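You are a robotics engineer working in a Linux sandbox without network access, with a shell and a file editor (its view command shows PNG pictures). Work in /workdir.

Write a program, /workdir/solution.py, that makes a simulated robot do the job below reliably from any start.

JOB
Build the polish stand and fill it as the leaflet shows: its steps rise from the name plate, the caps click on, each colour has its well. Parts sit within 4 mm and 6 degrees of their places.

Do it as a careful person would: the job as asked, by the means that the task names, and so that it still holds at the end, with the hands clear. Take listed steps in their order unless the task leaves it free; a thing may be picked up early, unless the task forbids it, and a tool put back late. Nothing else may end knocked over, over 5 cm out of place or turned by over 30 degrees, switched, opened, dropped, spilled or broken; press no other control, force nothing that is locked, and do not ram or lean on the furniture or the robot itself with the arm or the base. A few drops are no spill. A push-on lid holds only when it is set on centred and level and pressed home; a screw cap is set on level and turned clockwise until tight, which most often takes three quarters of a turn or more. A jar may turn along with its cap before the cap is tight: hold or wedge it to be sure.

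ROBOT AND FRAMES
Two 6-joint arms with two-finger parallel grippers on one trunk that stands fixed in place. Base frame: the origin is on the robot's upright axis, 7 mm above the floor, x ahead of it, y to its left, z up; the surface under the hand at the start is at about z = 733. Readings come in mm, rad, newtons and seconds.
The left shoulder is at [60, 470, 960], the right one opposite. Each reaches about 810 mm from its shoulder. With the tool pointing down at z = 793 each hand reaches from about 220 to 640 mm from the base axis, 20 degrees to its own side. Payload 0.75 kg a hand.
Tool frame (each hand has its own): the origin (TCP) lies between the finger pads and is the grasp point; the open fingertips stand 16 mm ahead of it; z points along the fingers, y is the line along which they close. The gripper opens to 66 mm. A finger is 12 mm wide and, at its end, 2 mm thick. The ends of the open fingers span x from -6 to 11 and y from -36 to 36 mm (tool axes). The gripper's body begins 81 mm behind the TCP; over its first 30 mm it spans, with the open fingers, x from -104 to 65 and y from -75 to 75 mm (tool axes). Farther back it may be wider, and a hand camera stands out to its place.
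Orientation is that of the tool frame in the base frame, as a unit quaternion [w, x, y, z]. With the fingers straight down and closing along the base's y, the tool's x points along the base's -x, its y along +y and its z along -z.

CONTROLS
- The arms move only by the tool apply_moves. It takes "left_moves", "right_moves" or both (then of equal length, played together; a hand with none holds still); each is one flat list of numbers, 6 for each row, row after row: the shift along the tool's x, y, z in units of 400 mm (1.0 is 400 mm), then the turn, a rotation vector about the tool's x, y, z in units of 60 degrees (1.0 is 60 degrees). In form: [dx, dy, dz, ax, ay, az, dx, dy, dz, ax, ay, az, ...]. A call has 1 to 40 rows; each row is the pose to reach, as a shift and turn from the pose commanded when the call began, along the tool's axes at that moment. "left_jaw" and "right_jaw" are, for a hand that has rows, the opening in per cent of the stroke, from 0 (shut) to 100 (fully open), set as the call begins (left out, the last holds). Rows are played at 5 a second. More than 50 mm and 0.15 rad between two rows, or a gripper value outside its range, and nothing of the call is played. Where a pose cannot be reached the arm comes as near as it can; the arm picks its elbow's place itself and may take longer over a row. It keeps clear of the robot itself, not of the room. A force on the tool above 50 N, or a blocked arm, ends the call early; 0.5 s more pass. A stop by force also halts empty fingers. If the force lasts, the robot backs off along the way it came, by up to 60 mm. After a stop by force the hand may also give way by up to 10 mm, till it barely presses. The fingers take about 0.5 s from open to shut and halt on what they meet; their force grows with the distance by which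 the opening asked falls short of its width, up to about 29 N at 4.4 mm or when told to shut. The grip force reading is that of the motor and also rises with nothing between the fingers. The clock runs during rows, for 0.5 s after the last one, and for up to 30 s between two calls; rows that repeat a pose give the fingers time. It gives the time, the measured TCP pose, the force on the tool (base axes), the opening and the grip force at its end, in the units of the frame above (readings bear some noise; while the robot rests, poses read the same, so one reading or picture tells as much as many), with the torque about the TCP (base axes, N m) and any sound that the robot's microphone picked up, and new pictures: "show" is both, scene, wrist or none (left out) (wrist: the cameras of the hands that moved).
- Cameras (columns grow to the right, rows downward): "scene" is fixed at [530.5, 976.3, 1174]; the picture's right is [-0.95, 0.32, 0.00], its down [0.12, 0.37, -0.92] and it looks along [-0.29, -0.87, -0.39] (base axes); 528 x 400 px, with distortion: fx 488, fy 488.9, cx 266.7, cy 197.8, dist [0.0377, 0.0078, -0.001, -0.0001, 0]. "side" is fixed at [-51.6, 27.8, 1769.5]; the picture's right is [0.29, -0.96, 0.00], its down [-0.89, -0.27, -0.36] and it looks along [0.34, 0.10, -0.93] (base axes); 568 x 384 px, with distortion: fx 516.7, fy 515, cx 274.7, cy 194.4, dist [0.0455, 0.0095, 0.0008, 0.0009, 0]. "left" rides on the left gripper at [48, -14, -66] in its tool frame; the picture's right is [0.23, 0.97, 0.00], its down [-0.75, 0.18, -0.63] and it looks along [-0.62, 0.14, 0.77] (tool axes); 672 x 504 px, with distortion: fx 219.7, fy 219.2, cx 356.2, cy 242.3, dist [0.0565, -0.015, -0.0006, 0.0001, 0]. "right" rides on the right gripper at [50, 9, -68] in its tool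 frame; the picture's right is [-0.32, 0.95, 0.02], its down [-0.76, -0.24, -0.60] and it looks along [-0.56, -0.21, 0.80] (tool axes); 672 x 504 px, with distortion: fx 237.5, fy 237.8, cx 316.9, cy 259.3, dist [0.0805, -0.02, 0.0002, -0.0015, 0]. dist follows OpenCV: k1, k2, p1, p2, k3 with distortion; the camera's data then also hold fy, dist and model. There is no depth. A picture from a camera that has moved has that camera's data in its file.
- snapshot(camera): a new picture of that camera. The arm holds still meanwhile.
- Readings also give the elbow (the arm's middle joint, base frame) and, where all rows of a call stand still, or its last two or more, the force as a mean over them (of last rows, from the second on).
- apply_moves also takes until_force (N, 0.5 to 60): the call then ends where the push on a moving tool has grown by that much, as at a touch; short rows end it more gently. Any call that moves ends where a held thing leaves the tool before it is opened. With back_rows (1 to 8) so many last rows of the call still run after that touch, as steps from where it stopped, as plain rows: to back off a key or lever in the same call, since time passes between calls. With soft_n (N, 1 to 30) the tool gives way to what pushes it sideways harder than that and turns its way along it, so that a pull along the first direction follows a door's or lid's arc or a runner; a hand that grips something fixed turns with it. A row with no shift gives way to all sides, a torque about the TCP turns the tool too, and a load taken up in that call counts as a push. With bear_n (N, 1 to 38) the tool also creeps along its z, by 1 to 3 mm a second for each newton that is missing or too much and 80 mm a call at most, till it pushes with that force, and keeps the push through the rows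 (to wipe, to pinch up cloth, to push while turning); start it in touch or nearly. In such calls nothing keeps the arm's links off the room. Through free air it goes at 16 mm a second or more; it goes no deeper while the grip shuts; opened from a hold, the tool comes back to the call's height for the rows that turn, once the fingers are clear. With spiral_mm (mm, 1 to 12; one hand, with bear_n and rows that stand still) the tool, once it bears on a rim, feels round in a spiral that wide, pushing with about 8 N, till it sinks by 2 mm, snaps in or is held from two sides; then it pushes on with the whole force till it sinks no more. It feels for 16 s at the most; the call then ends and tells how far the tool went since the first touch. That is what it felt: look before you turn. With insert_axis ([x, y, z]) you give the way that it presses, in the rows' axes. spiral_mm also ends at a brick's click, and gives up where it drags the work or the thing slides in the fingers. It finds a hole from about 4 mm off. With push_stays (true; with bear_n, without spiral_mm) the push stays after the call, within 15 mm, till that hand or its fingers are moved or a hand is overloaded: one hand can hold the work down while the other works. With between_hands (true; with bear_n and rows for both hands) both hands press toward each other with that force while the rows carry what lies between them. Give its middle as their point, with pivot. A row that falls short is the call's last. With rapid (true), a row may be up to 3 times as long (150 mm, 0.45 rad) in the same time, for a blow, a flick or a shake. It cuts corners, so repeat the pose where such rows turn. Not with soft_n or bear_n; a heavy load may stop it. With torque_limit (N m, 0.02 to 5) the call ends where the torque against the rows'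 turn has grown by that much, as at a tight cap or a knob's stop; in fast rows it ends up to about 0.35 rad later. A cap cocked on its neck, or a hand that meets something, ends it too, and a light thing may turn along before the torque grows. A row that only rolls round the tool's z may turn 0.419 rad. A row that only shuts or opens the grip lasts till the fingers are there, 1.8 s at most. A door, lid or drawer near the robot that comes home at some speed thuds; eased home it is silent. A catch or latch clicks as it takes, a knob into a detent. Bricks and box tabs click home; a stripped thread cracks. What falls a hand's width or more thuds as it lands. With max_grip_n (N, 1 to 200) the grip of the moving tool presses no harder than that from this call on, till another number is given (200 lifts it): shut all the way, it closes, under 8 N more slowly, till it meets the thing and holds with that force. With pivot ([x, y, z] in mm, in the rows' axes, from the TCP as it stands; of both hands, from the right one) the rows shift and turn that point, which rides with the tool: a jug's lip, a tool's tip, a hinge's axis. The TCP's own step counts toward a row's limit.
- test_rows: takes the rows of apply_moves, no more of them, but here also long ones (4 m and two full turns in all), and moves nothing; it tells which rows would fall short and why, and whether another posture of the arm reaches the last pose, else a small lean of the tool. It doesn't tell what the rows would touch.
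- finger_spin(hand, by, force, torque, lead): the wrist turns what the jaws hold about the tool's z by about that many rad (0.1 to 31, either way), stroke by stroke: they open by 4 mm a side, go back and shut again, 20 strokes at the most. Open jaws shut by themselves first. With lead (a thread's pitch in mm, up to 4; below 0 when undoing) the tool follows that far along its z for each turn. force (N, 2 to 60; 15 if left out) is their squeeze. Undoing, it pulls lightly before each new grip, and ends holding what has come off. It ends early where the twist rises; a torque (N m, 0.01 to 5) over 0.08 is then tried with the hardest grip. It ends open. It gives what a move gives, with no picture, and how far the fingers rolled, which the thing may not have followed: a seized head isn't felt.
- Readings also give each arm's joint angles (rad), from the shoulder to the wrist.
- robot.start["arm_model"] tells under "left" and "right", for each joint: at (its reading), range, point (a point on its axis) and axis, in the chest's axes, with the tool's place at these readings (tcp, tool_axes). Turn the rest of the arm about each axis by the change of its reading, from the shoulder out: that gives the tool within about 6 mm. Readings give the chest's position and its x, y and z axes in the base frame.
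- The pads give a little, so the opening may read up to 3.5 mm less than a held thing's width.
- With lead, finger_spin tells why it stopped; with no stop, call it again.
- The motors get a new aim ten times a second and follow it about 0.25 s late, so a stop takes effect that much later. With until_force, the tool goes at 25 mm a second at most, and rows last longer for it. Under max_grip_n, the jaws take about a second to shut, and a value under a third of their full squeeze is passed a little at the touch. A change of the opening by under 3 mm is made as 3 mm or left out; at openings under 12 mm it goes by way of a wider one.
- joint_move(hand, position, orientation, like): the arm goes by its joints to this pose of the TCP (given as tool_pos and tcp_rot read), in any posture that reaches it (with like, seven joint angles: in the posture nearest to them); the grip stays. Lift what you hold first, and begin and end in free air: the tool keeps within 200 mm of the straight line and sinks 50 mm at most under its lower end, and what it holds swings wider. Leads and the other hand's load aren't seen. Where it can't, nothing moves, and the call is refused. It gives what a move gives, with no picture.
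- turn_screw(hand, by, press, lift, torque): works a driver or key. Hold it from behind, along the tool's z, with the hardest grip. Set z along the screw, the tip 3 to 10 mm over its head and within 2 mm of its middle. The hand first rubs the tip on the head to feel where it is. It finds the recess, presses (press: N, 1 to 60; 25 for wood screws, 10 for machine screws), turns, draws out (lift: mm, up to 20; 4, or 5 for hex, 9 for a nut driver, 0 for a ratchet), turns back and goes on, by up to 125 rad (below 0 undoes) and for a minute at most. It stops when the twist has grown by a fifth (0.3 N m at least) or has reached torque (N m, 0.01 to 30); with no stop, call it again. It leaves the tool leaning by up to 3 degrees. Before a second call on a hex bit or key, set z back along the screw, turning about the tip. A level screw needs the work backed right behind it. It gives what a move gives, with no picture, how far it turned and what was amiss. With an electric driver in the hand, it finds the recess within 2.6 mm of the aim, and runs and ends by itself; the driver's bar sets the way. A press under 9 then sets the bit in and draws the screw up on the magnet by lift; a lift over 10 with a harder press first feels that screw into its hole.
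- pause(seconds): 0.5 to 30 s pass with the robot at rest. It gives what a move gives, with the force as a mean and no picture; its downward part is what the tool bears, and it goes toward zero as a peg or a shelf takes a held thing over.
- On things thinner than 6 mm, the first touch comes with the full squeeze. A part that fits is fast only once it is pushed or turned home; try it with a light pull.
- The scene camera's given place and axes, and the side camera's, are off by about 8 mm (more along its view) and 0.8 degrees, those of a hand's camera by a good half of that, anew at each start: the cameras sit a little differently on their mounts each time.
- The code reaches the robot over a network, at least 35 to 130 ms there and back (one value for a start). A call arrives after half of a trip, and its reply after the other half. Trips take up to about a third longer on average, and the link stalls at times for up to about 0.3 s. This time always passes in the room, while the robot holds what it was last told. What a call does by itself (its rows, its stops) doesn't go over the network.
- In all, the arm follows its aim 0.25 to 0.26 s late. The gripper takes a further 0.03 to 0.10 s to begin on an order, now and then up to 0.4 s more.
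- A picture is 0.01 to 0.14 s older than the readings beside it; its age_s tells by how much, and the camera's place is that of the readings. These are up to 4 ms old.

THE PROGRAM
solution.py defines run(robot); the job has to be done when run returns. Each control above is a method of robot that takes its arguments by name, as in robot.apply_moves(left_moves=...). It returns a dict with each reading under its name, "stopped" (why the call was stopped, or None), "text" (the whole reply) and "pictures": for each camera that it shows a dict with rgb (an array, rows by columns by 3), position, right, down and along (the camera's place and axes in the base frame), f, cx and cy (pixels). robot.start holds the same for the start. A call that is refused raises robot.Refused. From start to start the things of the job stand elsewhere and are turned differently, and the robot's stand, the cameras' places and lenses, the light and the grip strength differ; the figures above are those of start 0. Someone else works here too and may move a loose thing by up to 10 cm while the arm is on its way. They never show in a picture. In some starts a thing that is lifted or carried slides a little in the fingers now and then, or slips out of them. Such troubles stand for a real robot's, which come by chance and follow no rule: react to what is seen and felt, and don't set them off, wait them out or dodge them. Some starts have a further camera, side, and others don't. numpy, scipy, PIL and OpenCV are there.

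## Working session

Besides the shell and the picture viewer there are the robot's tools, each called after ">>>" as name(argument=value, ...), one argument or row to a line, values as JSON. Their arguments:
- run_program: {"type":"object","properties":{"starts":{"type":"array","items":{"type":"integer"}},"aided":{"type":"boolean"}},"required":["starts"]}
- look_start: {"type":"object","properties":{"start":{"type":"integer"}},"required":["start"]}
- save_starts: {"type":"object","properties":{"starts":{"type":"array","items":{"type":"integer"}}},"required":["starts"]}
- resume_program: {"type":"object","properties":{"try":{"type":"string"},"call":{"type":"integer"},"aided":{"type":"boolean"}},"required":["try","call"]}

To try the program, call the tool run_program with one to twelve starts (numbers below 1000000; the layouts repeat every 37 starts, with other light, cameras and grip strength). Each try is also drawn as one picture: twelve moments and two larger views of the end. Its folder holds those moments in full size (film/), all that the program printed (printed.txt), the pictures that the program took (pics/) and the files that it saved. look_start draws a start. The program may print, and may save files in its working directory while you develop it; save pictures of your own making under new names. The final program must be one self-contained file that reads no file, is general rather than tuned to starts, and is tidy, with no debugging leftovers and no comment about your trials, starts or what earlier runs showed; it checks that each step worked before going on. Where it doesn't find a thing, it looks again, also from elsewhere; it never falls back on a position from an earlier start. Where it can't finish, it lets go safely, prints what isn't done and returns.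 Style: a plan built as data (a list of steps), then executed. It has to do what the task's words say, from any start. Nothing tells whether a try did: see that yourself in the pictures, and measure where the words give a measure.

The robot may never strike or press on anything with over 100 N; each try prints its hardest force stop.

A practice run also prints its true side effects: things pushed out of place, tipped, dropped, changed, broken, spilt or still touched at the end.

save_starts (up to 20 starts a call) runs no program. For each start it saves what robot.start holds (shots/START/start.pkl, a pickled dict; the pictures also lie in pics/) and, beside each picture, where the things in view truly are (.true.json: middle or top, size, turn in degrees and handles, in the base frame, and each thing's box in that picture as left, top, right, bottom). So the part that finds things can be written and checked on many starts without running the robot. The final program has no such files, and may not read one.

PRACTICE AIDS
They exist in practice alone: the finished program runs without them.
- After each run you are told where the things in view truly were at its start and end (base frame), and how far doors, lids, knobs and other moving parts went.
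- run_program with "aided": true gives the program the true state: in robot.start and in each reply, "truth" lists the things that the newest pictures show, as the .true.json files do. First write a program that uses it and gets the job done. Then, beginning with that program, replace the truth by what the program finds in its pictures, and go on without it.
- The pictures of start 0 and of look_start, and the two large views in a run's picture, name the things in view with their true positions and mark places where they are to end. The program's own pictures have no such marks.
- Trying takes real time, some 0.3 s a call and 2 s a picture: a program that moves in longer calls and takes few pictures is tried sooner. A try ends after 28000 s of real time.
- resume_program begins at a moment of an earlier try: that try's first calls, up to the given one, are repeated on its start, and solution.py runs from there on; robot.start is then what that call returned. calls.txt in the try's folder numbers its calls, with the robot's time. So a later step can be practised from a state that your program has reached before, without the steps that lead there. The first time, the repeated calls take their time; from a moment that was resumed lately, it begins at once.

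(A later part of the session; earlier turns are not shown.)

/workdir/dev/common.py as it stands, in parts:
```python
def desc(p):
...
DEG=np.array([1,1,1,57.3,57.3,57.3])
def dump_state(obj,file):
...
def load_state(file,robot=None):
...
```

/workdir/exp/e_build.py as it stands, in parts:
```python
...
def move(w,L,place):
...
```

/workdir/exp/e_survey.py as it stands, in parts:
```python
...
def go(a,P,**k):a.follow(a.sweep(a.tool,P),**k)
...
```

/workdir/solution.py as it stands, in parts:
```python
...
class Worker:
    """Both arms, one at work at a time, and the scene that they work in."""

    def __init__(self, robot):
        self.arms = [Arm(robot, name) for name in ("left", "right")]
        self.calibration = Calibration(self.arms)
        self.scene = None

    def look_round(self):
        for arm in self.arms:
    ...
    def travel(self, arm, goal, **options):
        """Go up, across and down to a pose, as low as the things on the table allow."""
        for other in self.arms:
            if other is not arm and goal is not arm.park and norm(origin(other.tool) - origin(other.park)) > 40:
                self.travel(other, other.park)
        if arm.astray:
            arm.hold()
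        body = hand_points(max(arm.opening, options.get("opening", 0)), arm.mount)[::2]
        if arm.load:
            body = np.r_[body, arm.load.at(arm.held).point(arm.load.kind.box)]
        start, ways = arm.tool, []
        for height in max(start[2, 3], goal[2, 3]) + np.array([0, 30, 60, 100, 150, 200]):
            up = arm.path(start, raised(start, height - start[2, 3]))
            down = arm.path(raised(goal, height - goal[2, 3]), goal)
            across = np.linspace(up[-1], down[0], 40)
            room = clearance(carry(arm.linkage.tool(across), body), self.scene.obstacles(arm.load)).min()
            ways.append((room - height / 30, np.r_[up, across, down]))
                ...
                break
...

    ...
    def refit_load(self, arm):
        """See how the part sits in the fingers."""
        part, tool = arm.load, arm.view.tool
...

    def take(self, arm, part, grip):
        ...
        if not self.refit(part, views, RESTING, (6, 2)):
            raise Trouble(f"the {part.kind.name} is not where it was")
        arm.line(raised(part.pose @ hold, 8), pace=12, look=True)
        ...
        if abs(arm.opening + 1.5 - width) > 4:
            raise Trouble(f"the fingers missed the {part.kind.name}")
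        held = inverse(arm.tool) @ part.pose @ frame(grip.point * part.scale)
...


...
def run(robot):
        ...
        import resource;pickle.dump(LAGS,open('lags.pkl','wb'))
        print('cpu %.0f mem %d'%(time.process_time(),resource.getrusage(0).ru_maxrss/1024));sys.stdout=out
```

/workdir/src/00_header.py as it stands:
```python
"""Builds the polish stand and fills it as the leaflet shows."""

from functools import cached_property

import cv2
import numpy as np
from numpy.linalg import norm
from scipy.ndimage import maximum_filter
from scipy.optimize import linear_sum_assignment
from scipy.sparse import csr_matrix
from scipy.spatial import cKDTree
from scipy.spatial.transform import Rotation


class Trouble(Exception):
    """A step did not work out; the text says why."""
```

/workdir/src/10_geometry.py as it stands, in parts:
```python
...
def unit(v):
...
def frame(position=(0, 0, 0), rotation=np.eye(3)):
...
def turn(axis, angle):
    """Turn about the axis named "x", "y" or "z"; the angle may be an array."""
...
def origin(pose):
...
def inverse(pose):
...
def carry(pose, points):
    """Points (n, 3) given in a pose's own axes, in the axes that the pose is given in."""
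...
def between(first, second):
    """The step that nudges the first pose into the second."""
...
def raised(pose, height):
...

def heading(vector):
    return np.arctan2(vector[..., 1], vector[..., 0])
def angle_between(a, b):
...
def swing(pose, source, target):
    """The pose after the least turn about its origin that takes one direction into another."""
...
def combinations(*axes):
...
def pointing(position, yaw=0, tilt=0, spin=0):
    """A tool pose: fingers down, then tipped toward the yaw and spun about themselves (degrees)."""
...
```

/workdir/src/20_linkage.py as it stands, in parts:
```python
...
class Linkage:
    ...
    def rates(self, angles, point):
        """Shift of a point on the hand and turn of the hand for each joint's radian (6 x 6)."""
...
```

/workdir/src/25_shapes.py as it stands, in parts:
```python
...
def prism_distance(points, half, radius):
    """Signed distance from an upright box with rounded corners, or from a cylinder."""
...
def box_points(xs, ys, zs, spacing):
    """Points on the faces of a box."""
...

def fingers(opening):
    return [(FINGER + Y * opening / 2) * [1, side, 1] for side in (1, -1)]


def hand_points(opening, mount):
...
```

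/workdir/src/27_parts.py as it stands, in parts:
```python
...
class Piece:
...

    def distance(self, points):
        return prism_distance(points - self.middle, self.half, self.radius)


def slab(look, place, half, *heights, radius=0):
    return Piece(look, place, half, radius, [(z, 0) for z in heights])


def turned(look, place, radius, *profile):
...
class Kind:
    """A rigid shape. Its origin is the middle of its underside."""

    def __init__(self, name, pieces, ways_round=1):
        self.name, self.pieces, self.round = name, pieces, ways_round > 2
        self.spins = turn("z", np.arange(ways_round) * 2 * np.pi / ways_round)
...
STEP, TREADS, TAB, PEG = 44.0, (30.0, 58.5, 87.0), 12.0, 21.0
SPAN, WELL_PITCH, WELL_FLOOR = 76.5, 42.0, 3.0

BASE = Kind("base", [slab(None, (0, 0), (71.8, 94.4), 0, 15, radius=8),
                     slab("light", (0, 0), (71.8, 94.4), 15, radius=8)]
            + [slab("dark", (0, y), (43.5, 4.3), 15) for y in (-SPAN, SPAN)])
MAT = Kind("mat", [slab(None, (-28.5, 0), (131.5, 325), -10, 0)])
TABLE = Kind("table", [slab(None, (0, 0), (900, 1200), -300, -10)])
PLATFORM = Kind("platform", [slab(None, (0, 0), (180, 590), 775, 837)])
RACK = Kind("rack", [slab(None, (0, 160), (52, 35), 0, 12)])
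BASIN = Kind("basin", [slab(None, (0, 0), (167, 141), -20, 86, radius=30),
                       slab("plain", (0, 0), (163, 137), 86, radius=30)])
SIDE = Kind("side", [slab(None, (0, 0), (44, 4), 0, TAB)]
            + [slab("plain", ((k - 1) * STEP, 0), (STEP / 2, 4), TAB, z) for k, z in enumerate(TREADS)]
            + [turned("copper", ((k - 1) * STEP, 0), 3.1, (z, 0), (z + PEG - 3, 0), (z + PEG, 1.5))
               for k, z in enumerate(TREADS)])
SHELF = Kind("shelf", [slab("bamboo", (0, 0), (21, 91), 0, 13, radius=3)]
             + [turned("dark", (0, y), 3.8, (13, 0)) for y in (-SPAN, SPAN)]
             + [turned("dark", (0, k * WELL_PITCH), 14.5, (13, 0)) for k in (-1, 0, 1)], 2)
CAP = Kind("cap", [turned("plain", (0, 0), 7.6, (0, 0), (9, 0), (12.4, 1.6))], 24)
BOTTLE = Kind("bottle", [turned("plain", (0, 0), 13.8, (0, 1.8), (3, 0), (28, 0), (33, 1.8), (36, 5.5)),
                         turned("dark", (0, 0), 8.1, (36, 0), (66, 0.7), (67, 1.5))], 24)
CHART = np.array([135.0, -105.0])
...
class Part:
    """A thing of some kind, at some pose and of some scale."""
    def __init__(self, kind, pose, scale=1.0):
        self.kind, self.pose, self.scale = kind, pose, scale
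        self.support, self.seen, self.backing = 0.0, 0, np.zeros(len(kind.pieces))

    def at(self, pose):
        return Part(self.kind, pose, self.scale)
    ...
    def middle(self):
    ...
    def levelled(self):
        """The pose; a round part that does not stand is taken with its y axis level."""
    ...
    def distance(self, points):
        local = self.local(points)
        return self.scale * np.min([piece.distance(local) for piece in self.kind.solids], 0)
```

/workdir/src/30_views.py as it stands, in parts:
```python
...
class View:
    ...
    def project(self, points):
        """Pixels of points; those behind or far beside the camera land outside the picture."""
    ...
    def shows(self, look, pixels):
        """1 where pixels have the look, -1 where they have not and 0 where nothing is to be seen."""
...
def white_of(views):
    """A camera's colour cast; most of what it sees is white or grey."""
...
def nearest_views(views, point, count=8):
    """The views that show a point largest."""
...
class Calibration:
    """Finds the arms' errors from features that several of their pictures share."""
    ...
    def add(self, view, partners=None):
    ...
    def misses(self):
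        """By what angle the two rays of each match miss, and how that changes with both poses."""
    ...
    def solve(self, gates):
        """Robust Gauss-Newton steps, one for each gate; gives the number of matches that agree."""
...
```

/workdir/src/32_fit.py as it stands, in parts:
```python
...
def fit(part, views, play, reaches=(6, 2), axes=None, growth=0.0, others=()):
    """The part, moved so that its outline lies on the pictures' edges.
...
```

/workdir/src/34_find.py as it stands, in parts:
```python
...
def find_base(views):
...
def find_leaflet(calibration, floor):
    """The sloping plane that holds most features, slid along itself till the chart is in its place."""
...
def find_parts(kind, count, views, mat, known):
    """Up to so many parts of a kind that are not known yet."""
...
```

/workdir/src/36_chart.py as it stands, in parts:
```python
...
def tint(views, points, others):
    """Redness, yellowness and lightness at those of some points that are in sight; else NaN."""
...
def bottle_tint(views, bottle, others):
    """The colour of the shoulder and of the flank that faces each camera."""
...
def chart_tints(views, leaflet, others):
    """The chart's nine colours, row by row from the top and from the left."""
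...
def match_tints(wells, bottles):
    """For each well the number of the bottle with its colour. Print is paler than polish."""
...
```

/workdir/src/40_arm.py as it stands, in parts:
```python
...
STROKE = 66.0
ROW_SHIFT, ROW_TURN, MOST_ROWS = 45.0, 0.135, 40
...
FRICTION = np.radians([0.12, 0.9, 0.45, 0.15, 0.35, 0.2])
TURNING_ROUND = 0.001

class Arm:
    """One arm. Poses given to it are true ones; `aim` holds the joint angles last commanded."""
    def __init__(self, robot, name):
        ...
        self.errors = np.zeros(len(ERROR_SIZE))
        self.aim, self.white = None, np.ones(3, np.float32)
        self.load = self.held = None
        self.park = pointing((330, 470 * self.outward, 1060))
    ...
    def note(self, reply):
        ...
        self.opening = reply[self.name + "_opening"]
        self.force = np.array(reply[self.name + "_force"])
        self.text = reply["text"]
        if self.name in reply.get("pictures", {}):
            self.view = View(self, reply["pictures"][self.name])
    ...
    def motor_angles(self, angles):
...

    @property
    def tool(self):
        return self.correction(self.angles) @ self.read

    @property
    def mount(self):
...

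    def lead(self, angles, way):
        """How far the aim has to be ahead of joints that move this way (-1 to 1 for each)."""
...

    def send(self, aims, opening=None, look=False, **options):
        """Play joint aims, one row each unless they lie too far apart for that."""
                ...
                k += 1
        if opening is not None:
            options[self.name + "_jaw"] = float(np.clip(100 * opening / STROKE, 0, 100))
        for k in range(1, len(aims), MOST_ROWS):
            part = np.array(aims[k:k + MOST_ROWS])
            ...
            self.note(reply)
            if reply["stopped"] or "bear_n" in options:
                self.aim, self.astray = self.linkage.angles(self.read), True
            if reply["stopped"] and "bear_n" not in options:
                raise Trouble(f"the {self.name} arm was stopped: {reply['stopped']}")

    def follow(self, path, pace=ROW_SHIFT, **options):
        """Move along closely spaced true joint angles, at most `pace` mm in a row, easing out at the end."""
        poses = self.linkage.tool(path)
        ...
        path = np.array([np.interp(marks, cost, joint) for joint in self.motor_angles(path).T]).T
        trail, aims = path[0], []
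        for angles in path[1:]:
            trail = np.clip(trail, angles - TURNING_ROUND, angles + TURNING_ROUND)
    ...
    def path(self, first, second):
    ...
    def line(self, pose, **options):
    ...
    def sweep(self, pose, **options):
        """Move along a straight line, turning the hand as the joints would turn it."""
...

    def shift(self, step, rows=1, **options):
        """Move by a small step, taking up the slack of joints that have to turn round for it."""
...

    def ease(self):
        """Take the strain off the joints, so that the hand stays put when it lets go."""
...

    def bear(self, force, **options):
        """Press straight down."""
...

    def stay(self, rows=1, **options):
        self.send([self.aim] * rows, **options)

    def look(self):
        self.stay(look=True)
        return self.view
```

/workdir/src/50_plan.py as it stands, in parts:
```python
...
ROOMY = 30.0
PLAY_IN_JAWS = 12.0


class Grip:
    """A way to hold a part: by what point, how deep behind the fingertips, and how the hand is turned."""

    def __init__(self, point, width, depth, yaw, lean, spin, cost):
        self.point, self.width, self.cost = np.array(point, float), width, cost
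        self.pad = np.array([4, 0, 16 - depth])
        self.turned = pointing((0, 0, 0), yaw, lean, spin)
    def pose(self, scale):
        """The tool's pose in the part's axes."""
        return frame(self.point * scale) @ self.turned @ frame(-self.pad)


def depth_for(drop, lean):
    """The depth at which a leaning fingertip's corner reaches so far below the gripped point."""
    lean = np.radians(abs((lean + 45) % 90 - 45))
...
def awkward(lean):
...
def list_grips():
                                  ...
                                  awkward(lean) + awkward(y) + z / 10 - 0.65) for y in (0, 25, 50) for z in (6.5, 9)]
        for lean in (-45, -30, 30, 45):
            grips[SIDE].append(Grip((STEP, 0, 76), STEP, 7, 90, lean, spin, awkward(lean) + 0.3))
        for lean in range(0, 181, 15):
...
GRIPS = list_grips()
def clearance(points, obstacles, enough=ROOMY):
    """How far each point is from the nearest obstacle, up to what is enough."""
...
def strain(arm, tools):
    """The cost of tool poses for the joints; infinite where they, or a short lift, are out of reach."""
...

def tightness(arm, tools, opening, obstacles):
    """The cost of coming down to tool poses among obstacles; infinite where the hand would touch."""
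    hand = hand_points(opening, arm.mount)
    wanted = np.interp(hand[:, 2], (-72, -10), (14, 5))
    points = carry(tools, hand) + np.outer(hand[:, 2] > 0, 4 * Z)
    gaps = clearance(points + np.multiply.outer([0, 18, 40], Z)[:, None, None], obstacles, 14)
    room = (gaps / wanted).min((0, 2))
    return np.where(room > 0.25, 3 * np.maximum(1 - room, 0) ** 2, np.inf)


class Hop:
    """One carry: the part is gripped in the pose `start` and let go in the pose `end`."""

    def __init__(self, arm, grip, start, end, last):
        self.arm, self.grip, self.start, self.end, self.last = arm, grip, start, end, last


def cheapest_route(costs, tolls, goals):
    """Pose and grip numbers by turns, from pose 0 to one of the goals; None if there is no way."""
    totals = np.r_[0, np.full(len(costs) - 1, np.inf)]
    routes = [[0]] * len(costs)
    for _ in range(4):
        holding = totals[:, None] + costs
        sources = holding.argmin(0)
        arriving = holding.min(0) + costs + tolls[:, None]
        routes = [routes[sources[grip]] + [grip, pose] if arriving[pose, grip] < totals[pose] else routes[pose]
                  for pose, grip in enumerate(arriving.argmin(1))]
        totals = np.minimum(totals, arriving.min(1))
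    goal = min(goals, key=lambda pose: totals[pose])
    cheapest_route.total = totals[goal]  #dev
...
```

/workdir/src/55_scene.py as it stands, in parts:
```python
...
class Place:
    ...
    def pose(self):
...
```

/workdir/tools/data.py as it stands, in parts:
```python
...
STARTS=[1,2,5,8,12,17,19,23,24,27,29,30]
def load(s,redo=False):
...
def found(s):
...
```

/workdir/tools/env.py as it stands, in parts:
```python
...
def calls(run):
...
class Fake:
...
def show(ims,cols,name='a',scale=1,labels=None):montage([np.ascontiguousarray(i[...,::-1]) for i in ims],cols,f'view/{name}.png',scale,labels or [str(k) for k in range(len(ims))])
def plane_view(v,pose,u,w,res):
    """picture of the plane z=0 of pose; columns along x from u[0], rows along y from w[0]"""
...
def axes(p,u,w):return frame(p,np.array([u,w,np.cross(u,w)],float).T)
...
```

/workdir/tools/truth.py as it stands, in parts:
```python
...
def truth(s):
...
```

```bash
cd /workdir && ./py - <<'E'
from env import *
D=pickle.load(open('runs/015_start3/d.pkl','rb'))
import itertools
for key,g in itertools.groupby(D,lambda d:d[:3]):
    g=list(g);lag=np.array([d[3]-d[4] for d in g]);tau=np.array([-d[7][:3].T@d[5]/1000 for d in g])
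    print(key,'K',[round(np.polyfit(lag[:,j],tau[:,j],1)[0]) for j in range(6)]);print(np.c_[np.degrees(lag),tau,[d[6] for d in g]])
E
```

```text
('left', 240, 0) K [-58, 278, -305, 14, 90, 0]
[[ 0.1   0.35  0.2   0.1  -0.98 -0.04 -0.14  6.37  2.7  -0.02 -0.36 -0.    0.32  0.45  0.03]
 [ 0.09  0.83  0.23  0.08 -1.49 -0.02 -0.25  8.8   2.38 -0.06 -1.32 -0.    0.44  0.58  0.04]
 [ 0.06  1.41  0.06  0.13 -1.64 -0.1  -0.23 11.85  3.27 -0.03 -1.73  0.    0.6   0.71 -0.01]
 [ 0.11  1.87  0.11 -0.08 -2.18  0.14 -0.35 13.62  3.37 -0.08 -2.22  0.    0.66  0.78  0.  ]]
('left', -20, 35) K [2449, 199, 631, 5, 3867, -1]
[[ 0.05  1.55 -0.55  1.79 -0.57 -1.84  0.77 10.06 -1.75  0.05 -1.62  0.01  0.38  0.13  0.01]
 [ 0.04  2.23 -0.6   1.53 -0.57 -1.59  0.5  12.44 -2.3   0.03 -2.03  0.01  0.31  0.23  0.07]]
('right', 0, 0) K [206, 274, 477, 46, 138, 2]
[[-0.07  0.08  0.22 -0.52 -1.11  0.49 -0.06  7.51  3.19 -0.08 -0.52 -0.   -0.35  0.24 -0.05]
 [-0.08  0.67  0.14 -0.45 -1.52  0.44  0.22  9.9   3.04  0.02 -1.67  0.   -0.52  0.32  0.  ]
 [-0.08  1.16  0.23 -0.44 -2.1   0.42  0.13 12.84  3.12 -0.03 -2.85  0.   -0.59  0.39 -0.02]
 [-0.07  1.78  0.07 -0.48 -2.4   0.45  0.04 14.07  1.7  -0.05 -4.56 -0.   -0.78  0.43 -0.01]
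 [-0.23  1.87  0.31 -0.47 -2.73  0.28 -0.51 17.2   3.98 -0.28 -3.98 -0.01 -0.86  0.38  0.02]]
('right', -20, 30) K [-205, 199, 413, -17, 229, 8]
[[-0.03  0.48 -0.08 -0.22 -1.29  0.74 -0.73  7.72  2.3   0.78 -1.72  0.02 -0.39  0.18 -0.17]
 [-0.11  1.03 -0.14 -0.1  -1.76  0.96 -1.44 10.03  1.83  0.61 -3.13  0.03 -0.37  0.24 -0.16]
 [-0.15  1.65 -0.33 -0.07 -2.07  1.09 -1.5  11.78  0.96  0.53 -4.68  0.06 -0.29  0.29 -0.08]
 [-0.19  2.2  -0.38 -0.07 -2.57  1.26  0.14 13.86 -0.17  1.   -6.76  0.1  -0.35  0.28 -0.06]]
```

```bash
cd /workdir
./py - <<'E'
from env import *
for run in ['013_start3','013_start6','013_start0','014_start3']:
    Lg=pickle.load(open(f'runs/{run}/lags.pkl','rb'));C=calls(run)
    for name in('left','right'):
        L=Arm(Fake(C),name).linkage
        G=[g for g in Lg if g[1]==name and (g[0]>44 or run[2]=='4') and -9<C[g[0]][2][name+'_force'][2]<6.5 and norm(between(L.tool(g[2]),L.tool(g[5]))[:3])<5 and (L.tool(g[2])-L.tool(g[2]-g[6]))[2,3]<0]
        if len(G)<8:continue
        t,way,aim,q=(np.array([g[k] for g in G]) for k in(2,3,4,5));e=np.degrees(q-t)
        E=between(L.tool(t),L.tool(q))[:,:3];rad=turn('z',t[:,0])[:,:3,:3];E=np.einsum('ni,nij->nj',E,rad)
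        print(run,name,len(G),'rad,tan,z mean',E.mean(0),'sd',E.std(0))
        for j,k in((0,1),(2,0)):
            print('   j',j+1,[(w,int(m.sum()),E[m,k].mean().round(2),E[m,k].std().round(2),e[m,j].mean().round(2)) for w,m in(('-',way[:,j]<-.9),('0',abs(way[:,j])<=.9),('+',way[:,j]>.9)) if m.any()],'j5',e[:,4].mean().round(2),'j2',e[:,1].mean().round(2))
import collections
print(collections.Counter((t['name'],round(t['tilt'],-1)) for s in range(37) for t in truth(s)))
print([ (i,r['heard']) for i,(_,_,r) in enumerate(calls('014_start3')) if 'heard' in r])
E
```

```text
013_start3 left 45 rad,tan,z mean [-0.12 -0.32 -0.56] sd [0.87 0.75 1.1 ]
   j 1 [('-', 13, np.float64(-0.67), np.float64(1.06), np.float64(-0.06)), ('0', 12, np.float64(-0.18), np.float64(0.46), np.float64(-0.02)), ('+', 20, np.float64(-0.18), np.float64(0.54), np.float64(-0.01))] j5 -0.09 j2 0.01
   j 3 [('-', 7, np.float64(0.72), np.float64(1.03), np.float64(-0.11)), ('0', 1, np.float64(-0.86), np.float64(0.0), np.float64(-0.05)), ('+', 37, np.float64(-0.26), np.float64(0.75), np.float64(0.11))] j5 -0.09 j2 0.01
013_start3 right 22 rad,tan,z mean [-0.47 -0.07 -1.46] sd [0.65 0.55 1.55]
   j 1 [('-', 7, np.float64(-0.14), np.float64(0.4), np.float64(0.05)), ('0', 9, np.float64(-0.21), np.float64(0.47), np.float64(-0.03)), ('+', 6, np.float64(0.23), np.float64(0.68), np.float64(0.02))] j5 -0.11 j2 0.03
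   j 3 [('-', 4, np.float64(-0.39), np.float64(0.83), np.float64(-0.08)), ('0', 1, np.float64(-0.43), np.float64(0.0), np.float64(0.08)), ('+', 17, np.float64(-0.5), np.float64(0.62), np.float64(0.25))] j5 -0.11 j2 0.03
013_start6 left 30 rad,tan,z mean [ 0.28  0.02 -0.01] sd [0.87 0.52 1.16]
   j 1 [('-', 14, np.float64(0.12), np.float64(0.39), np.float64(0.01)), ('0', 7, np.float64(0.0), np.float64(0.48), np.float64(-0.05)), ('+', 9, np.float64(-0.13), np.float64(0.67), np.float64(-0.02))] j5 -0.01 j2 0.01
   j 3 [('-', 6, np.float64(0.51), np.float64(0.78), np.float64(-0.06)), ('0', 2, np.float64(1.28), np.float64(0.07), np.float64(-0.07)), ('+', 22, np.float64(0.12), np.float64(0.85), np.float64(-0.02))] j5 -0.01 j2 0.01
013_start0 left 12 rad,tan,z mean [ 0.17 -0.18 -0.47] sd [0.88 0.6  1.03]
   j 1 [('-', 8, np.float64(-0.22), np.float64(0.62), np.float64(-0.05)), ('0', 2, np.float64(0.38), np.float64(0.15), np.float64(-0.03)), ('+', 2, np.float64(-0.59), np.float64(0.39), np.float64(-0.06))] j5 -0.26 j2 -0.02
   j 3 [('-', 2, np.float64(0.65), np.float64(0.85), np.float64(0.14)), ('0', 2, np.float64(-0.66), np.float64(1.19), np.float64(0.17)), ('+', 8, np.float64(0.26), np.float64(0.64), np.float64(0.11))] j5 -0.26 j2 -0.02Traceback (most recent call last):
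  File "<stdin>", line 5, in <module>
  File "src/40_arm.py", line 22, in __init__
    self.bracket = inverse(self.read) @ self.view.read
                                        ^^^^^^^^^
AttributeError: 'Arm' object has no attribute 'view'
```

```bash
cd /workdir && ./py - <<'E'
from data import *
import collections
print(collections.Counter((t['name'],round(t['tilt'],-1)) for s in range(37) for t in truth(s)))
print([ (i,r['heard']) for i,(_,_,r) in enumerate(calls('014_start3')) if 'heard' in r])
for s in range(37):
    T=truth(s);print(s,'sh',[(int(t['centre'][0]),int(t['centre'][1]),int(t['yaw'])%180,t['tilt']) for t in T if 'shelf' in t['name']],'z',min(t['foot_top_z'][0] for t in T if 'side' in t['name']),'ly',[(int(t['centre'][0]),int(t['centre'][1])) for t in T if 'bottle' in t['name'] and t['tilt']>10])
ims=[]
for s in STARTS:
    A,V,C=load(s);b=found(s)['base'][0]
    for sg in(-1,1):
        P=b.pose@axes((sg*71.8*b.scale,0,0),(0,sg,0),(0,0,1));n=P[:3,2]
        sc=[(unit(v.eye-origin(P))@n)/norm(v.eye-origin(P))*(v.shows('anything',v.project(origin(P)))>0) for v in V];v=V[np.argmax(sc)]
        ims.append(plane_view(v,P,(-100,100),(25,-10),.4));print(s,sg,'px',np.sort(sc)[::-1][:3]*15*230,end=';')
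show(ims,2)
E
```

```text
Counter({('gel polish bottle', 0): 281, ('bamboo shelf', 0): 102, ('stepped side', 0): 74, ('peg cap', 0): 71, ('gel polish bottle', 90): 46, ('bamboo shelf', 20): 6, ('gel polish bottle', 80): 3, ('bamboo shelf', 10): 3, ('peg cap', 180): 3, ('gel polish bottle', 60): 3})
[(20, 'snap'), (35, 'pop')]
0 sh [(217, 368, 92, 0), (232, 142, 93, 0), (229, -65, 89, 0)] z 743.0 ly [(451, -231)]
1 sh [(315, 409, 174, 0), (343, 119, 102, 19), (395, -114, 95, 0)] z 752.0 ly [(582, -263)]
2 sh [(417, 265, 172, 0), (371, -51, 83, 0), (333, -253, 86, 0)] z 749.0 ly [(298, -424)]
3 sh [(298, 240, 84, 0), (295, 36, 91, 0), (296, -177, 92, 0)] z 756.0 ly []
4 sh [(297, 171, 120, 0), (332, -55, 94, 0), (380, -301, 106, 0)] z 751.0 ly [(626, -137), (632, -209)]
5 sh [(544, 346, 108, 20), (296, 216, 94, 0), (317, 22, 101, 0)] z 755.0 ly [(602, 122)]
6 sh [(271, 408, 135, 0), (295, 154, 84, 0), (288, -57, 87, 0)] z 741.0 ly []
7 sh [(425, 359, 84, 0), (405, 154, 80, 0), (378, -63, 83, 0)] z 751.0 ly [(470, -273), (676, 95)]
8 sh [(317, 273, 177, 6), (380, 59, 99, 0), (630, -120, 82, 0)] z 743.0 ly []
9 sh [(342, 245, 85, 0), (338, 26, 95, 0), (318, -171, 81, 0)] z 741.0 ly [(483, -369)]
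10 sh [(389, 334, 105, 0), (374, 32, 92, 0), (369, -176, 84, 0)] z 752.0 ly [(633, -62), (645, 96), (617, -196)]
11 sh [(333, 300, 80, 0), (331, 89, 88, 0), (319, -118, 88, 0)] z 745.0 ly [(596, 52)]
12 sh [(385, 348, 76, 0), (377, 101, 88, 0), (362, -127, 91, 0)] z 759.0 ly [(652, 48), (592, -319), (656, -132)]
13 sh [(385, 260, 83, 0), (360, 65, 77, 0), (357, -136, 81, 0)] z 749.0 ly []
14 sh [(400, 264, 77, 0), (383, 10, 87, 0), (382, -186, 91, 0)] z 748.0 ly [(656, 47), (641, -72)]
15 sh [(363, 271, 93, 0), (354, 42, 86, 0), (296, -161, 88, 20)] z 755.0 ly [(645, 151), (618, -135)]
16 sh [(302, 307, 101, 0), (352, 20, 95, 0), (363, -204, 94, 0)] z 751.0 ly []
17 sh [(351, 359, 77, 0), (336, 120, 89, 0), (318, -95, 85, 0)] z 746.0 ly [(604, -203), (587, -44)]
18 sh [(333, 244, 86, 15), (364, 29, 87, 0), (350, -173, 77, 0)] z 743.0 ly [(625, -332)]
19 sh [(298, 368, 109, 0), (331, 130, 94, 0), (363, -85, 99, 0)] z 750.0 ly [(668, -146), (681, -72), (544, -244), (610, 127)]
20 sh [(323, 457, 60, 4), (309, 108, 100, 0), (322, -122, 95, 0)] z 748.0 ly []
21 sh [(331, 114, 85, 0), (317, -82, 87, 0), (306, -290, 84, 0)] z 747.0 ly [(611, -379), (591, -42)]
22 sh [(384, 233, 88, 0), (364, -7, 75, 0), (336, -214, 77, 0)] z 756.0 ly [(624, -211), (425, -398), (641, -111)]
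23 sh [(328, 511, 85, 5), (316, 168, 88, 0), (311, -37, 84, 0)] z 750.0 ly [(387, -265), (595, 178), (422, -234), (461, -251)]
24 sh [(326, 178, 84, 0), (332, -43, 95, 0), (336, -275, 93, 0)] z 759.0 ly [(600, 111)]
25 sh [(269, 453, 95, 6), (298, 133, 99, 0), (312, -104, 92, 0)] z 756.0 ly [(601, -29)]
26 sh [(403, 418, 4, 0), (350, 58, 87, 0), (324, -155, 76, 0)] z 749.0 ly [(607, -141), (537, -363)]
27 sh [(406, 220, 87, 0), (393, -6, 79, 0), (365, -203, 93, 0)] z 751.0 ly [(656, -123), (647, -183)]
28 sh [(299, 334, 86, 0), (298, 119, 94, 0), (309, -81, 87, 0)] z 754.0 ly [(576, 179), (604, -61)]
29 sh [(311, 350, 154, 0), (335, 75, 86, 0), (312, -136, 89, 0)] z 758.0 ly [(515, -335), (598, -82), (601, -26), (373, -317)]
30 sh [(594, 300, 85, 23), (325, 141, 83, 0), (339, -95, 82, 0)] z 751.0 ly []
31 sh [(393, 187, 171, 0), (379, -52, 76, 0), (396, -251, 98, 0)] z 759.0 ly [(660, -86), (656, -171)]
32 sh [(385, 406, 5, 11), (329, 79, 85, 0), (320, -166, 84, 0)] z 759.0 ly []
33 sh [(319, 215, 92, 0), (291, 4, 89, 17), (348, -217, 93, 0)] z 760.0 ly [(618, -199)]
34 sh [(303, 304, 89, 0), (331, 87, 85, 0), (329, -144, 88, 0)] z 749.0 ly [(602, -104)]
35 sh [(463, 505, 177, 0), (278, 109, 96, 0), (310, -105, 101, 0)] z 745.0 ly []
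36 sh [(280, 156, 96, 0), (300, -60, 108, 0), (316, -300, 104, 0)] z 743.0 ly []
1 -1 px [6.22 5.37 5.15];1 1 px [-0. -0. -0.];2 -1 px [5.82 3.43 3.37];2 1 px [-0. -0. -0.];5 -1 px [4.84 4.77 4.66];5 1 px [0.71 0.62 0.12];8 -1 px [6.34 5.16 4.67];8 1 px [-0. -0. -0.];12 -1 px [6.7  5.75 5.1 ];12 1 px [-0. -0. -0.];17 -1 px [5.61 5.46 4.51];17 1 px [-0. -0. -0.];19 -1 px [5.9  5.18 3.82];19 1 px [-0. -0. -0.];23 -1 px [4.98 4.84 4.83];23 1 px [-0. -0. -0.];24 -1 px [6.   4.46 3.45];24 1 px [-0. -0. -0.];27 -1 px [6.24 6.06 4.32];27 1 px [-0. -0. -0.];29 -1 px [5.94 4.73 3.62];29 1 px [-0. -0. -0.];30 -1 px [5.83 5.23 4.44];30 1 px [-0. -0. -0.];
```

View /workdir/view/a.png

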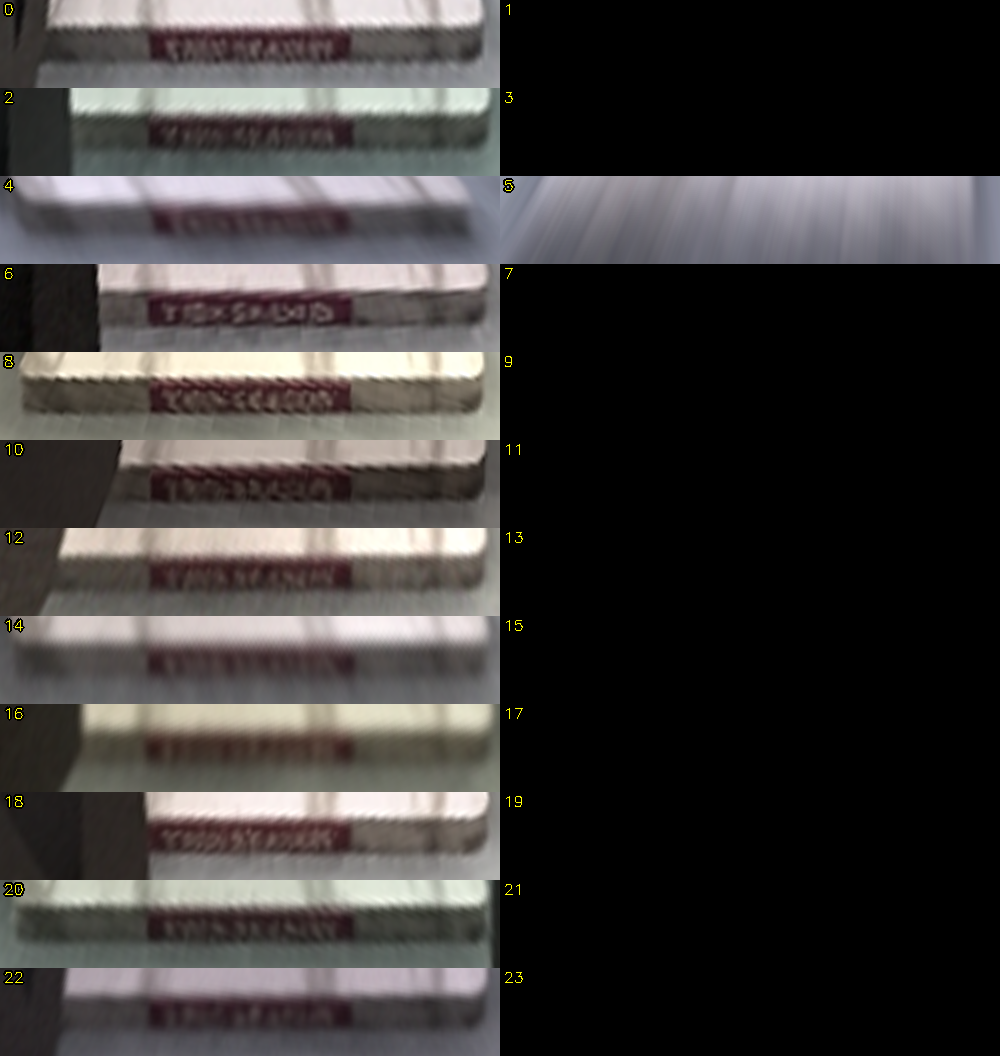

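```bash
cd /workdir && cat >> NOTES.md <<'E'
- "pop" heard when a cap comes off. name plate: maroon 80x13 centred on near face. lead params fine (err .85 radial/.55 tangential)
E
python - <<'E'
import re
def sub(f,a,b,n=1):
    s=open(f).read();assert a in s,(f,a);open(f,'w').write(s.replace(a,b,n))
sub('src/00_header.py','from functools import cached_property','from collections import Counter, namedtuple\nfrom copy import copy\nfrom functools import cached_property')
sub('src/10_geometry.py','''def heading(vector):''','''def backed(tool, distance):
    """A tool pose drawn back as steeply as the plane of its pads allows."""
    way = unit(Z - tool[..., :3, 1] * tool[..., 2, 1, None])
    return frame(np.multiply.outer(distance, way)) @ tool


def heading(vector):''')
sub('src/25_shapes.py','''

def fingers(opening):''','''
FOREARM = box_points((-30, 30), (-30, 30), (110, 270), 40)
FINGERTIPS = np.array([4.0, 0, 16])


def fingers(opening):''')
sub('src/25_shapes.py','35)]\n\nFOREARM','35)]\nFOREARM')
f='src/27_parts.py'
sub(f,'''        return prism_distance(points - self.middle, self.half, self.radius)
''','''        return prism_distance(points - self.middle, self.half, self.radius)

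    def shifted(self, step):
        piece = copy(self)
        piece.middle, piece.corners = self.middle + step, self.corners + step
        return piece
''')
sub(f,'''    def __init__(self, name, pieces, ways_round=1):
        self.name, self.pieces, self.round = name, pieces, ways_round > 2''','''    def __init__(self, name, pieces, ways_round=1, hollows=()):
        self.name, self.pieces, self.hollows, self.round = name, pieces, hollows, ways_round > 2''')
sub(f,'76.5, 42.0, 3.0','76.5, 42.0, 4.0')
sub(f,'for k in (-1, 0, 1)], 2)','''for k in (-1, 0, 1)], 2,
             [turned(None, (0, k * WELL_PITCH), 14.5, (WELL_FLOOR, 0), (50, 0)) for k in (-1, 0, 1)])''')
sub(f,'''        return self.scale * np.min([piece.distance(local) for piece in self.kind.solids], 0)''','''        solid = np.min([piece.distance(local) for piece in self.kind.solids], 0)
        return self.scale * np.max([solid] + [-piece.distance(local) for piece in self.kind.hollows], 0)''')
sub(f,'''        self.support, self.seen, self.backing = 0.0, 0, np.zeros(len(kind.pieces))
''','''        self.support, self.seen, self.backing = 0.0, 0, np.zeros(len(kind.pieces))
        self.tint = np.full(3, np.nan)
''')
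sub(f,'''    def distance(self, points):
        local =''','''    def sits_at(self, pose, shift, angle):
        turned_by = (angle_between(self.up, pose[:3, 2]) if self.kind.round else
                     norm(between(pose @ self.kind.spins, self.pose)[:, 3:], axis=1).min())
        return norm(self.middle - self.at(pose).middle) < shift and turned_by < angle

    def distance(self, points):
        local =''')
f='src/40_arm.py'
s=open(f).read()
i,j=s.index('    def shift(self'),s.index('    def ease(self');s=s[:i]+s[j:]
i,j=s.index('    def bear(self'),s.index('    def stay(self')
s=s[:i]+'''    def push(self, pose, force):
        """Aim beyond a pose by as much as presses the fingertips straight down with a force."""
        angles = self.linkage.angles(pose)
        torque = -force * self.linkage.rates(angles, carry(pose, FINGERTIPS))[2] / 1000
        aim = self.motor_angles(angles) + self.lead(angles, np.tanh(torque)) + torque / STIFFNESS
        self.send(np.linspace(self.aim, aim, 4)[[1, 2, 3, 3]])

'''+s[j:]
open(f,'w').write(s)
sub(f,'TURNING_ROUND = 0.001','''STIFFNESS = np.array([200, 250, 400, 40, 130, 20])
TURNING_ROUND = 0.001
STIR_SIZE, STIR_RATE = np.array([1 / 500, 0, 0, 0, 1 / 240, 0]), np.array([1.05, 0, 0, 0, 0.74, 0])''')
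sub(f,'''        self.aim, self.white = None, np.ones(3, np.float32)
''','''        self.aim, self.astray, self.sounds = None, True, ""
        self.white = np.ones(3, np.float32)
''')
sub(f,'''        self.force = np.array(reply[self.name + "_force"])
        self.text = reply["text"]
''','''        self.sounds += str(reply.get("heard", ""))
        self.force = np.array(reply[self.name + "_force"])  #dev
        if "heard" in reply: print("    HEARD", reply["heard"])  #dev
''')
sub(f,'''            if reply["stopped"] or "bear_n" in options:
                self.aim, self.astray = self.linkage.angles(self.read), True
            if reply["stopped"] and "bear_n" not in options:
''','''            if reply["stopped"]:
                self.aim, self.astray = self.linkage.angles(self.read), True
''')
sub(f,'''    def send(self, aims, opening=None, look=False, **options):''','''    def send(self, aims, opening=None, look=False):''')
sub(f,'''        if opening is not None:
            options[self.name + "_jaw"] = float(np.clip(100 * opening / STROKE, 0, 100))
''','''        options = {} if opening is None else {self.name + "_jaw": float(np.clip(100 * opening / STROKE, 0, 100))}
''')
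sub(f,'''    def follow(self, path, pace=ROW_SHIFT, **options):
        """Move along closely spaced true joint angles, at most `pace` mm in a row, easing out at the end."""''','''    def follow(self, path, pace=ROW_SHIFT, stir=0, **options):
        """Move along closely spaced true joint angles, at most `pace` mm in a row, easing out at the end.

        On the way the fingertips sway to all sides by `stir` mm.
        """''')
sub(f,'''        trail, aims = path[0], []
''','''        path[:-2] += stir * STIR_SIZE * np.sin(np.outer(np.arange(len(path) - 2), STIR_RATE))
        trail, aims = path[0], []
''')
sub(f,'''
    def look(self):
        self.stay(look=True)
        return self.view
''','')
s=open(f).read();open(f,'w').write(''.join(l for l in s.splitlines(True) if 'LAGS' not in l))
f='src/50_plan.py'
sub(f,'PLAY_IN_JAWS = 12.0\n','')
sub(f,'''    def __init__(self, point, width, depth, yaw, lean, spin, cost):
        self.point, self.width, self.cost = np.array(point, float), width, cost
        self.pad = np.array([4, 0, 16 - depth])''','''    def __init__(self, point, width, depth, yaw, lean, spin, cost, play=12):
        self.point, self.width, self.cost, self.play = np.array(point, float), width, cost, play
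        self.pad = FINGERTIPS - depth * Z''')
sub(f,'''@ self.turned @ frame(-self.pad)
''','''@ self.turned @ frame(-self.pad)

    def opening(self, scale):
        return self.width * scale + self.play
''')
sub(f,'''        for lean in (-45, -30, 30, 45):
''','''            grips[SHELF].append(Grip((0, WELL_PITCH / 2, 10), 13, depth_for(4.5, lean), 0, lean, spin,
                                     awkward(lean) + 0.6, play=24))
        for lean in (-45, -30, 30, 45):
''')
s=open(f).read()
i,j=s.index('def tightness('),s.index('def cheapest_route')
s=s[:i]+'''def tightness(arm, tools, opening, obstacles):
    """The cost of coming down to tool poses among obstacles; infinite where the arm would touch."""
    hand = hand_points(opening, arm.mount)
    wanted = np.interp(hand[:, 2], (-72, -10), (14, 5))
    points = carry(backed(tools, [0, 18, 40]), hand) + np.outer(hand[:, 2] > 0, 4 * Z)
    forearm = carry(arm.linkage.links(arm.linkage.angles(tools))[2], FOREARM)
    room = np.minimum((clearance(points, obstacles, 14) / wanted).min((0, 2)),
                      clearance(forearm, obstacles, 20).min(1) / 20)
    return np.where(room > 0.25, 3 * np.maximum(1 - room, 0) ** 2, np.inf)


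def easiest(arms, tools, opening, obstacles, costs=0):
    """The arm and the one of some tool poses that suit best; None if none will do."""
    totals = np.array([strain(arm, tools) + costs + 0.3 * arm.parked for arm in arms])
    for arm, row in zip(arms, totals):
        if np.isfinite(row).any():
            row[np.isfinite(row)] += tightness(arm, tools[np.isfinite(row)], opening, obstacles)
    arm, tool = np.unravel_index(totals.argmin(), totals.shape)
    return (arms[arm], tools[tool]) if np.isfinite(totals.min()) else None


# One carry: the part is gripped in the pose `start` and let go in the pose `end`.
Hop = namedtuple("Hop", "arm grip start end")
Route = namedtuple("Route", "part cost hops")


'''+s[j:]
i=s.index('    goal = min(goals')
s=s[:i]+'''    goal = min(goals, key=lambda pose: totals[pose], default=None)
    return (np.inf, []) if goal is None or np.isinf(totals[goal]) else (totals[goal], routes[goal])


def plan_route(part, goals, rests, arms, obstacles, misses=(), coming=()):
    """The best carries that bring a part into one of the goal poses, by way of resting poses if need be.

    Goals and rests are (pose, cost); at these the coming obstacles count too. Grips like earlier
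    misses cost more. Room for the hand is checked only for grips that a best route uses.
    """
    stations = [(part.levelled(), 0)] + goals + rests
    poses = np.array([pose for pose, _ in stations])[:, None] @ part.kind.spins
    tolls = 1.0 + np.array([cost for _, cost in stations])
    holds = [(arm, grip) for arm in arms for grip in GRIPS[part.kind]]
    costs = np.full((len(poses), len(holds), len(part.kind.spins)), np.inf)
    for k, (arm, grip) in enumerate(holds):
        tools = poses @ grip.pose(part.scale)
        sound = (tools[..., 2, 2] < -0.2) & (abs(tools[..., 2, 1]) < 0.52)
        hand = hand_points(grip.opening(part.scale), arm.mount)
        if sound.any() and part.distance(carry(tools[0, 0], hand[hand[:, 2] < 5])).min() > 4.5:
            tools = tools[sound]
            doubt = sum(np.exp(-norm((tools - miss) * [2, 2, 2, 0.05], axis=(1, 2)) ** 2) for miss in misses)
            costs[:, k][sound] = (grip.cost + strain(arm, tools) + 2 * tools[:, 2, 1] ** 2
                                  + 0.3 * (1 + tools[:, 2, 2]) + doubt)
    checked = set()
    while True:
        total, route = cheapest_route(costs.min(2), tolls, range(1, 1 + len(goals)))
        hops = list(zip(route[::2], route[1::2], route[2::2]))
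        uses = {(pose, hold) for first, hold, second in hops for pose in (first, second)}
        if uses <= checked:
            return Route(part, total, [Hop(*holds[hold], *(poses[k, costs[k, hold].argmin()] for k in (first, second)))
                                       for first, hold, second in hops])
        for pose, hold in uses - checked:
            (arm, grip), spins = holds[hold], np.isfinite(costs[pose, hold])
            costs[pose, hold, spins] += tightness(arm, poses[pose, spins] @ grip.pose(part.scale),
                                                  grip.opening(part.scale), obstacles + list(coming) * bool(pose))
        checked |= uses
'''
s=s.replace('"""Pose and grip numbers by turns, from pose 0 to one of the goals; None if there is no way."""','"""The cost, and pose and grip numbers by turns, of the way from pose 0 to one of the goals."""')
open(f,'w').write(s)
sub('src/40_arm.py','''    def lead(self''','''    @property
    def parked(self):
        return norm(origin(self.tool) - origin(self.park)) < 60

    def lead(self''')
E
cat > src/55_scene.py <<'E'
# ---------------------------------------------------------------- what is known of the table

class Seat:
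    """Where a part belongs on the base, how deep it sinks once it meets its bearer, and its well on the chart."""

    def __init__(self, name, kind, point, entry, bearer=None, well=None):
        self.name, self.kind, self.point = name, kind, np.array(point, float)
        self.entry, self.bearer, self.well = entry, bearer, well


ROWS = ("bottom", "middle", "top")
FLANKS = (("right", -SPAN), ("left", SPAN))
COLUMNS = (("left", WELL_PITCH), ("middle", 0), ("right", -WELL_PITCH))
SIDE_SEATS = [Seat(f"{flank} side", SIDE, (0, y, BASE.height - TAB), TAB) for flank, y in FLANKS]
SHELF_SEATS = [Seat(f"{ROWS[k]} shelf", SHELF, ((k - 1) * STEP, 0, BASE.height - TAB + TREADS[k]), PEG)
               for k in range(3)]
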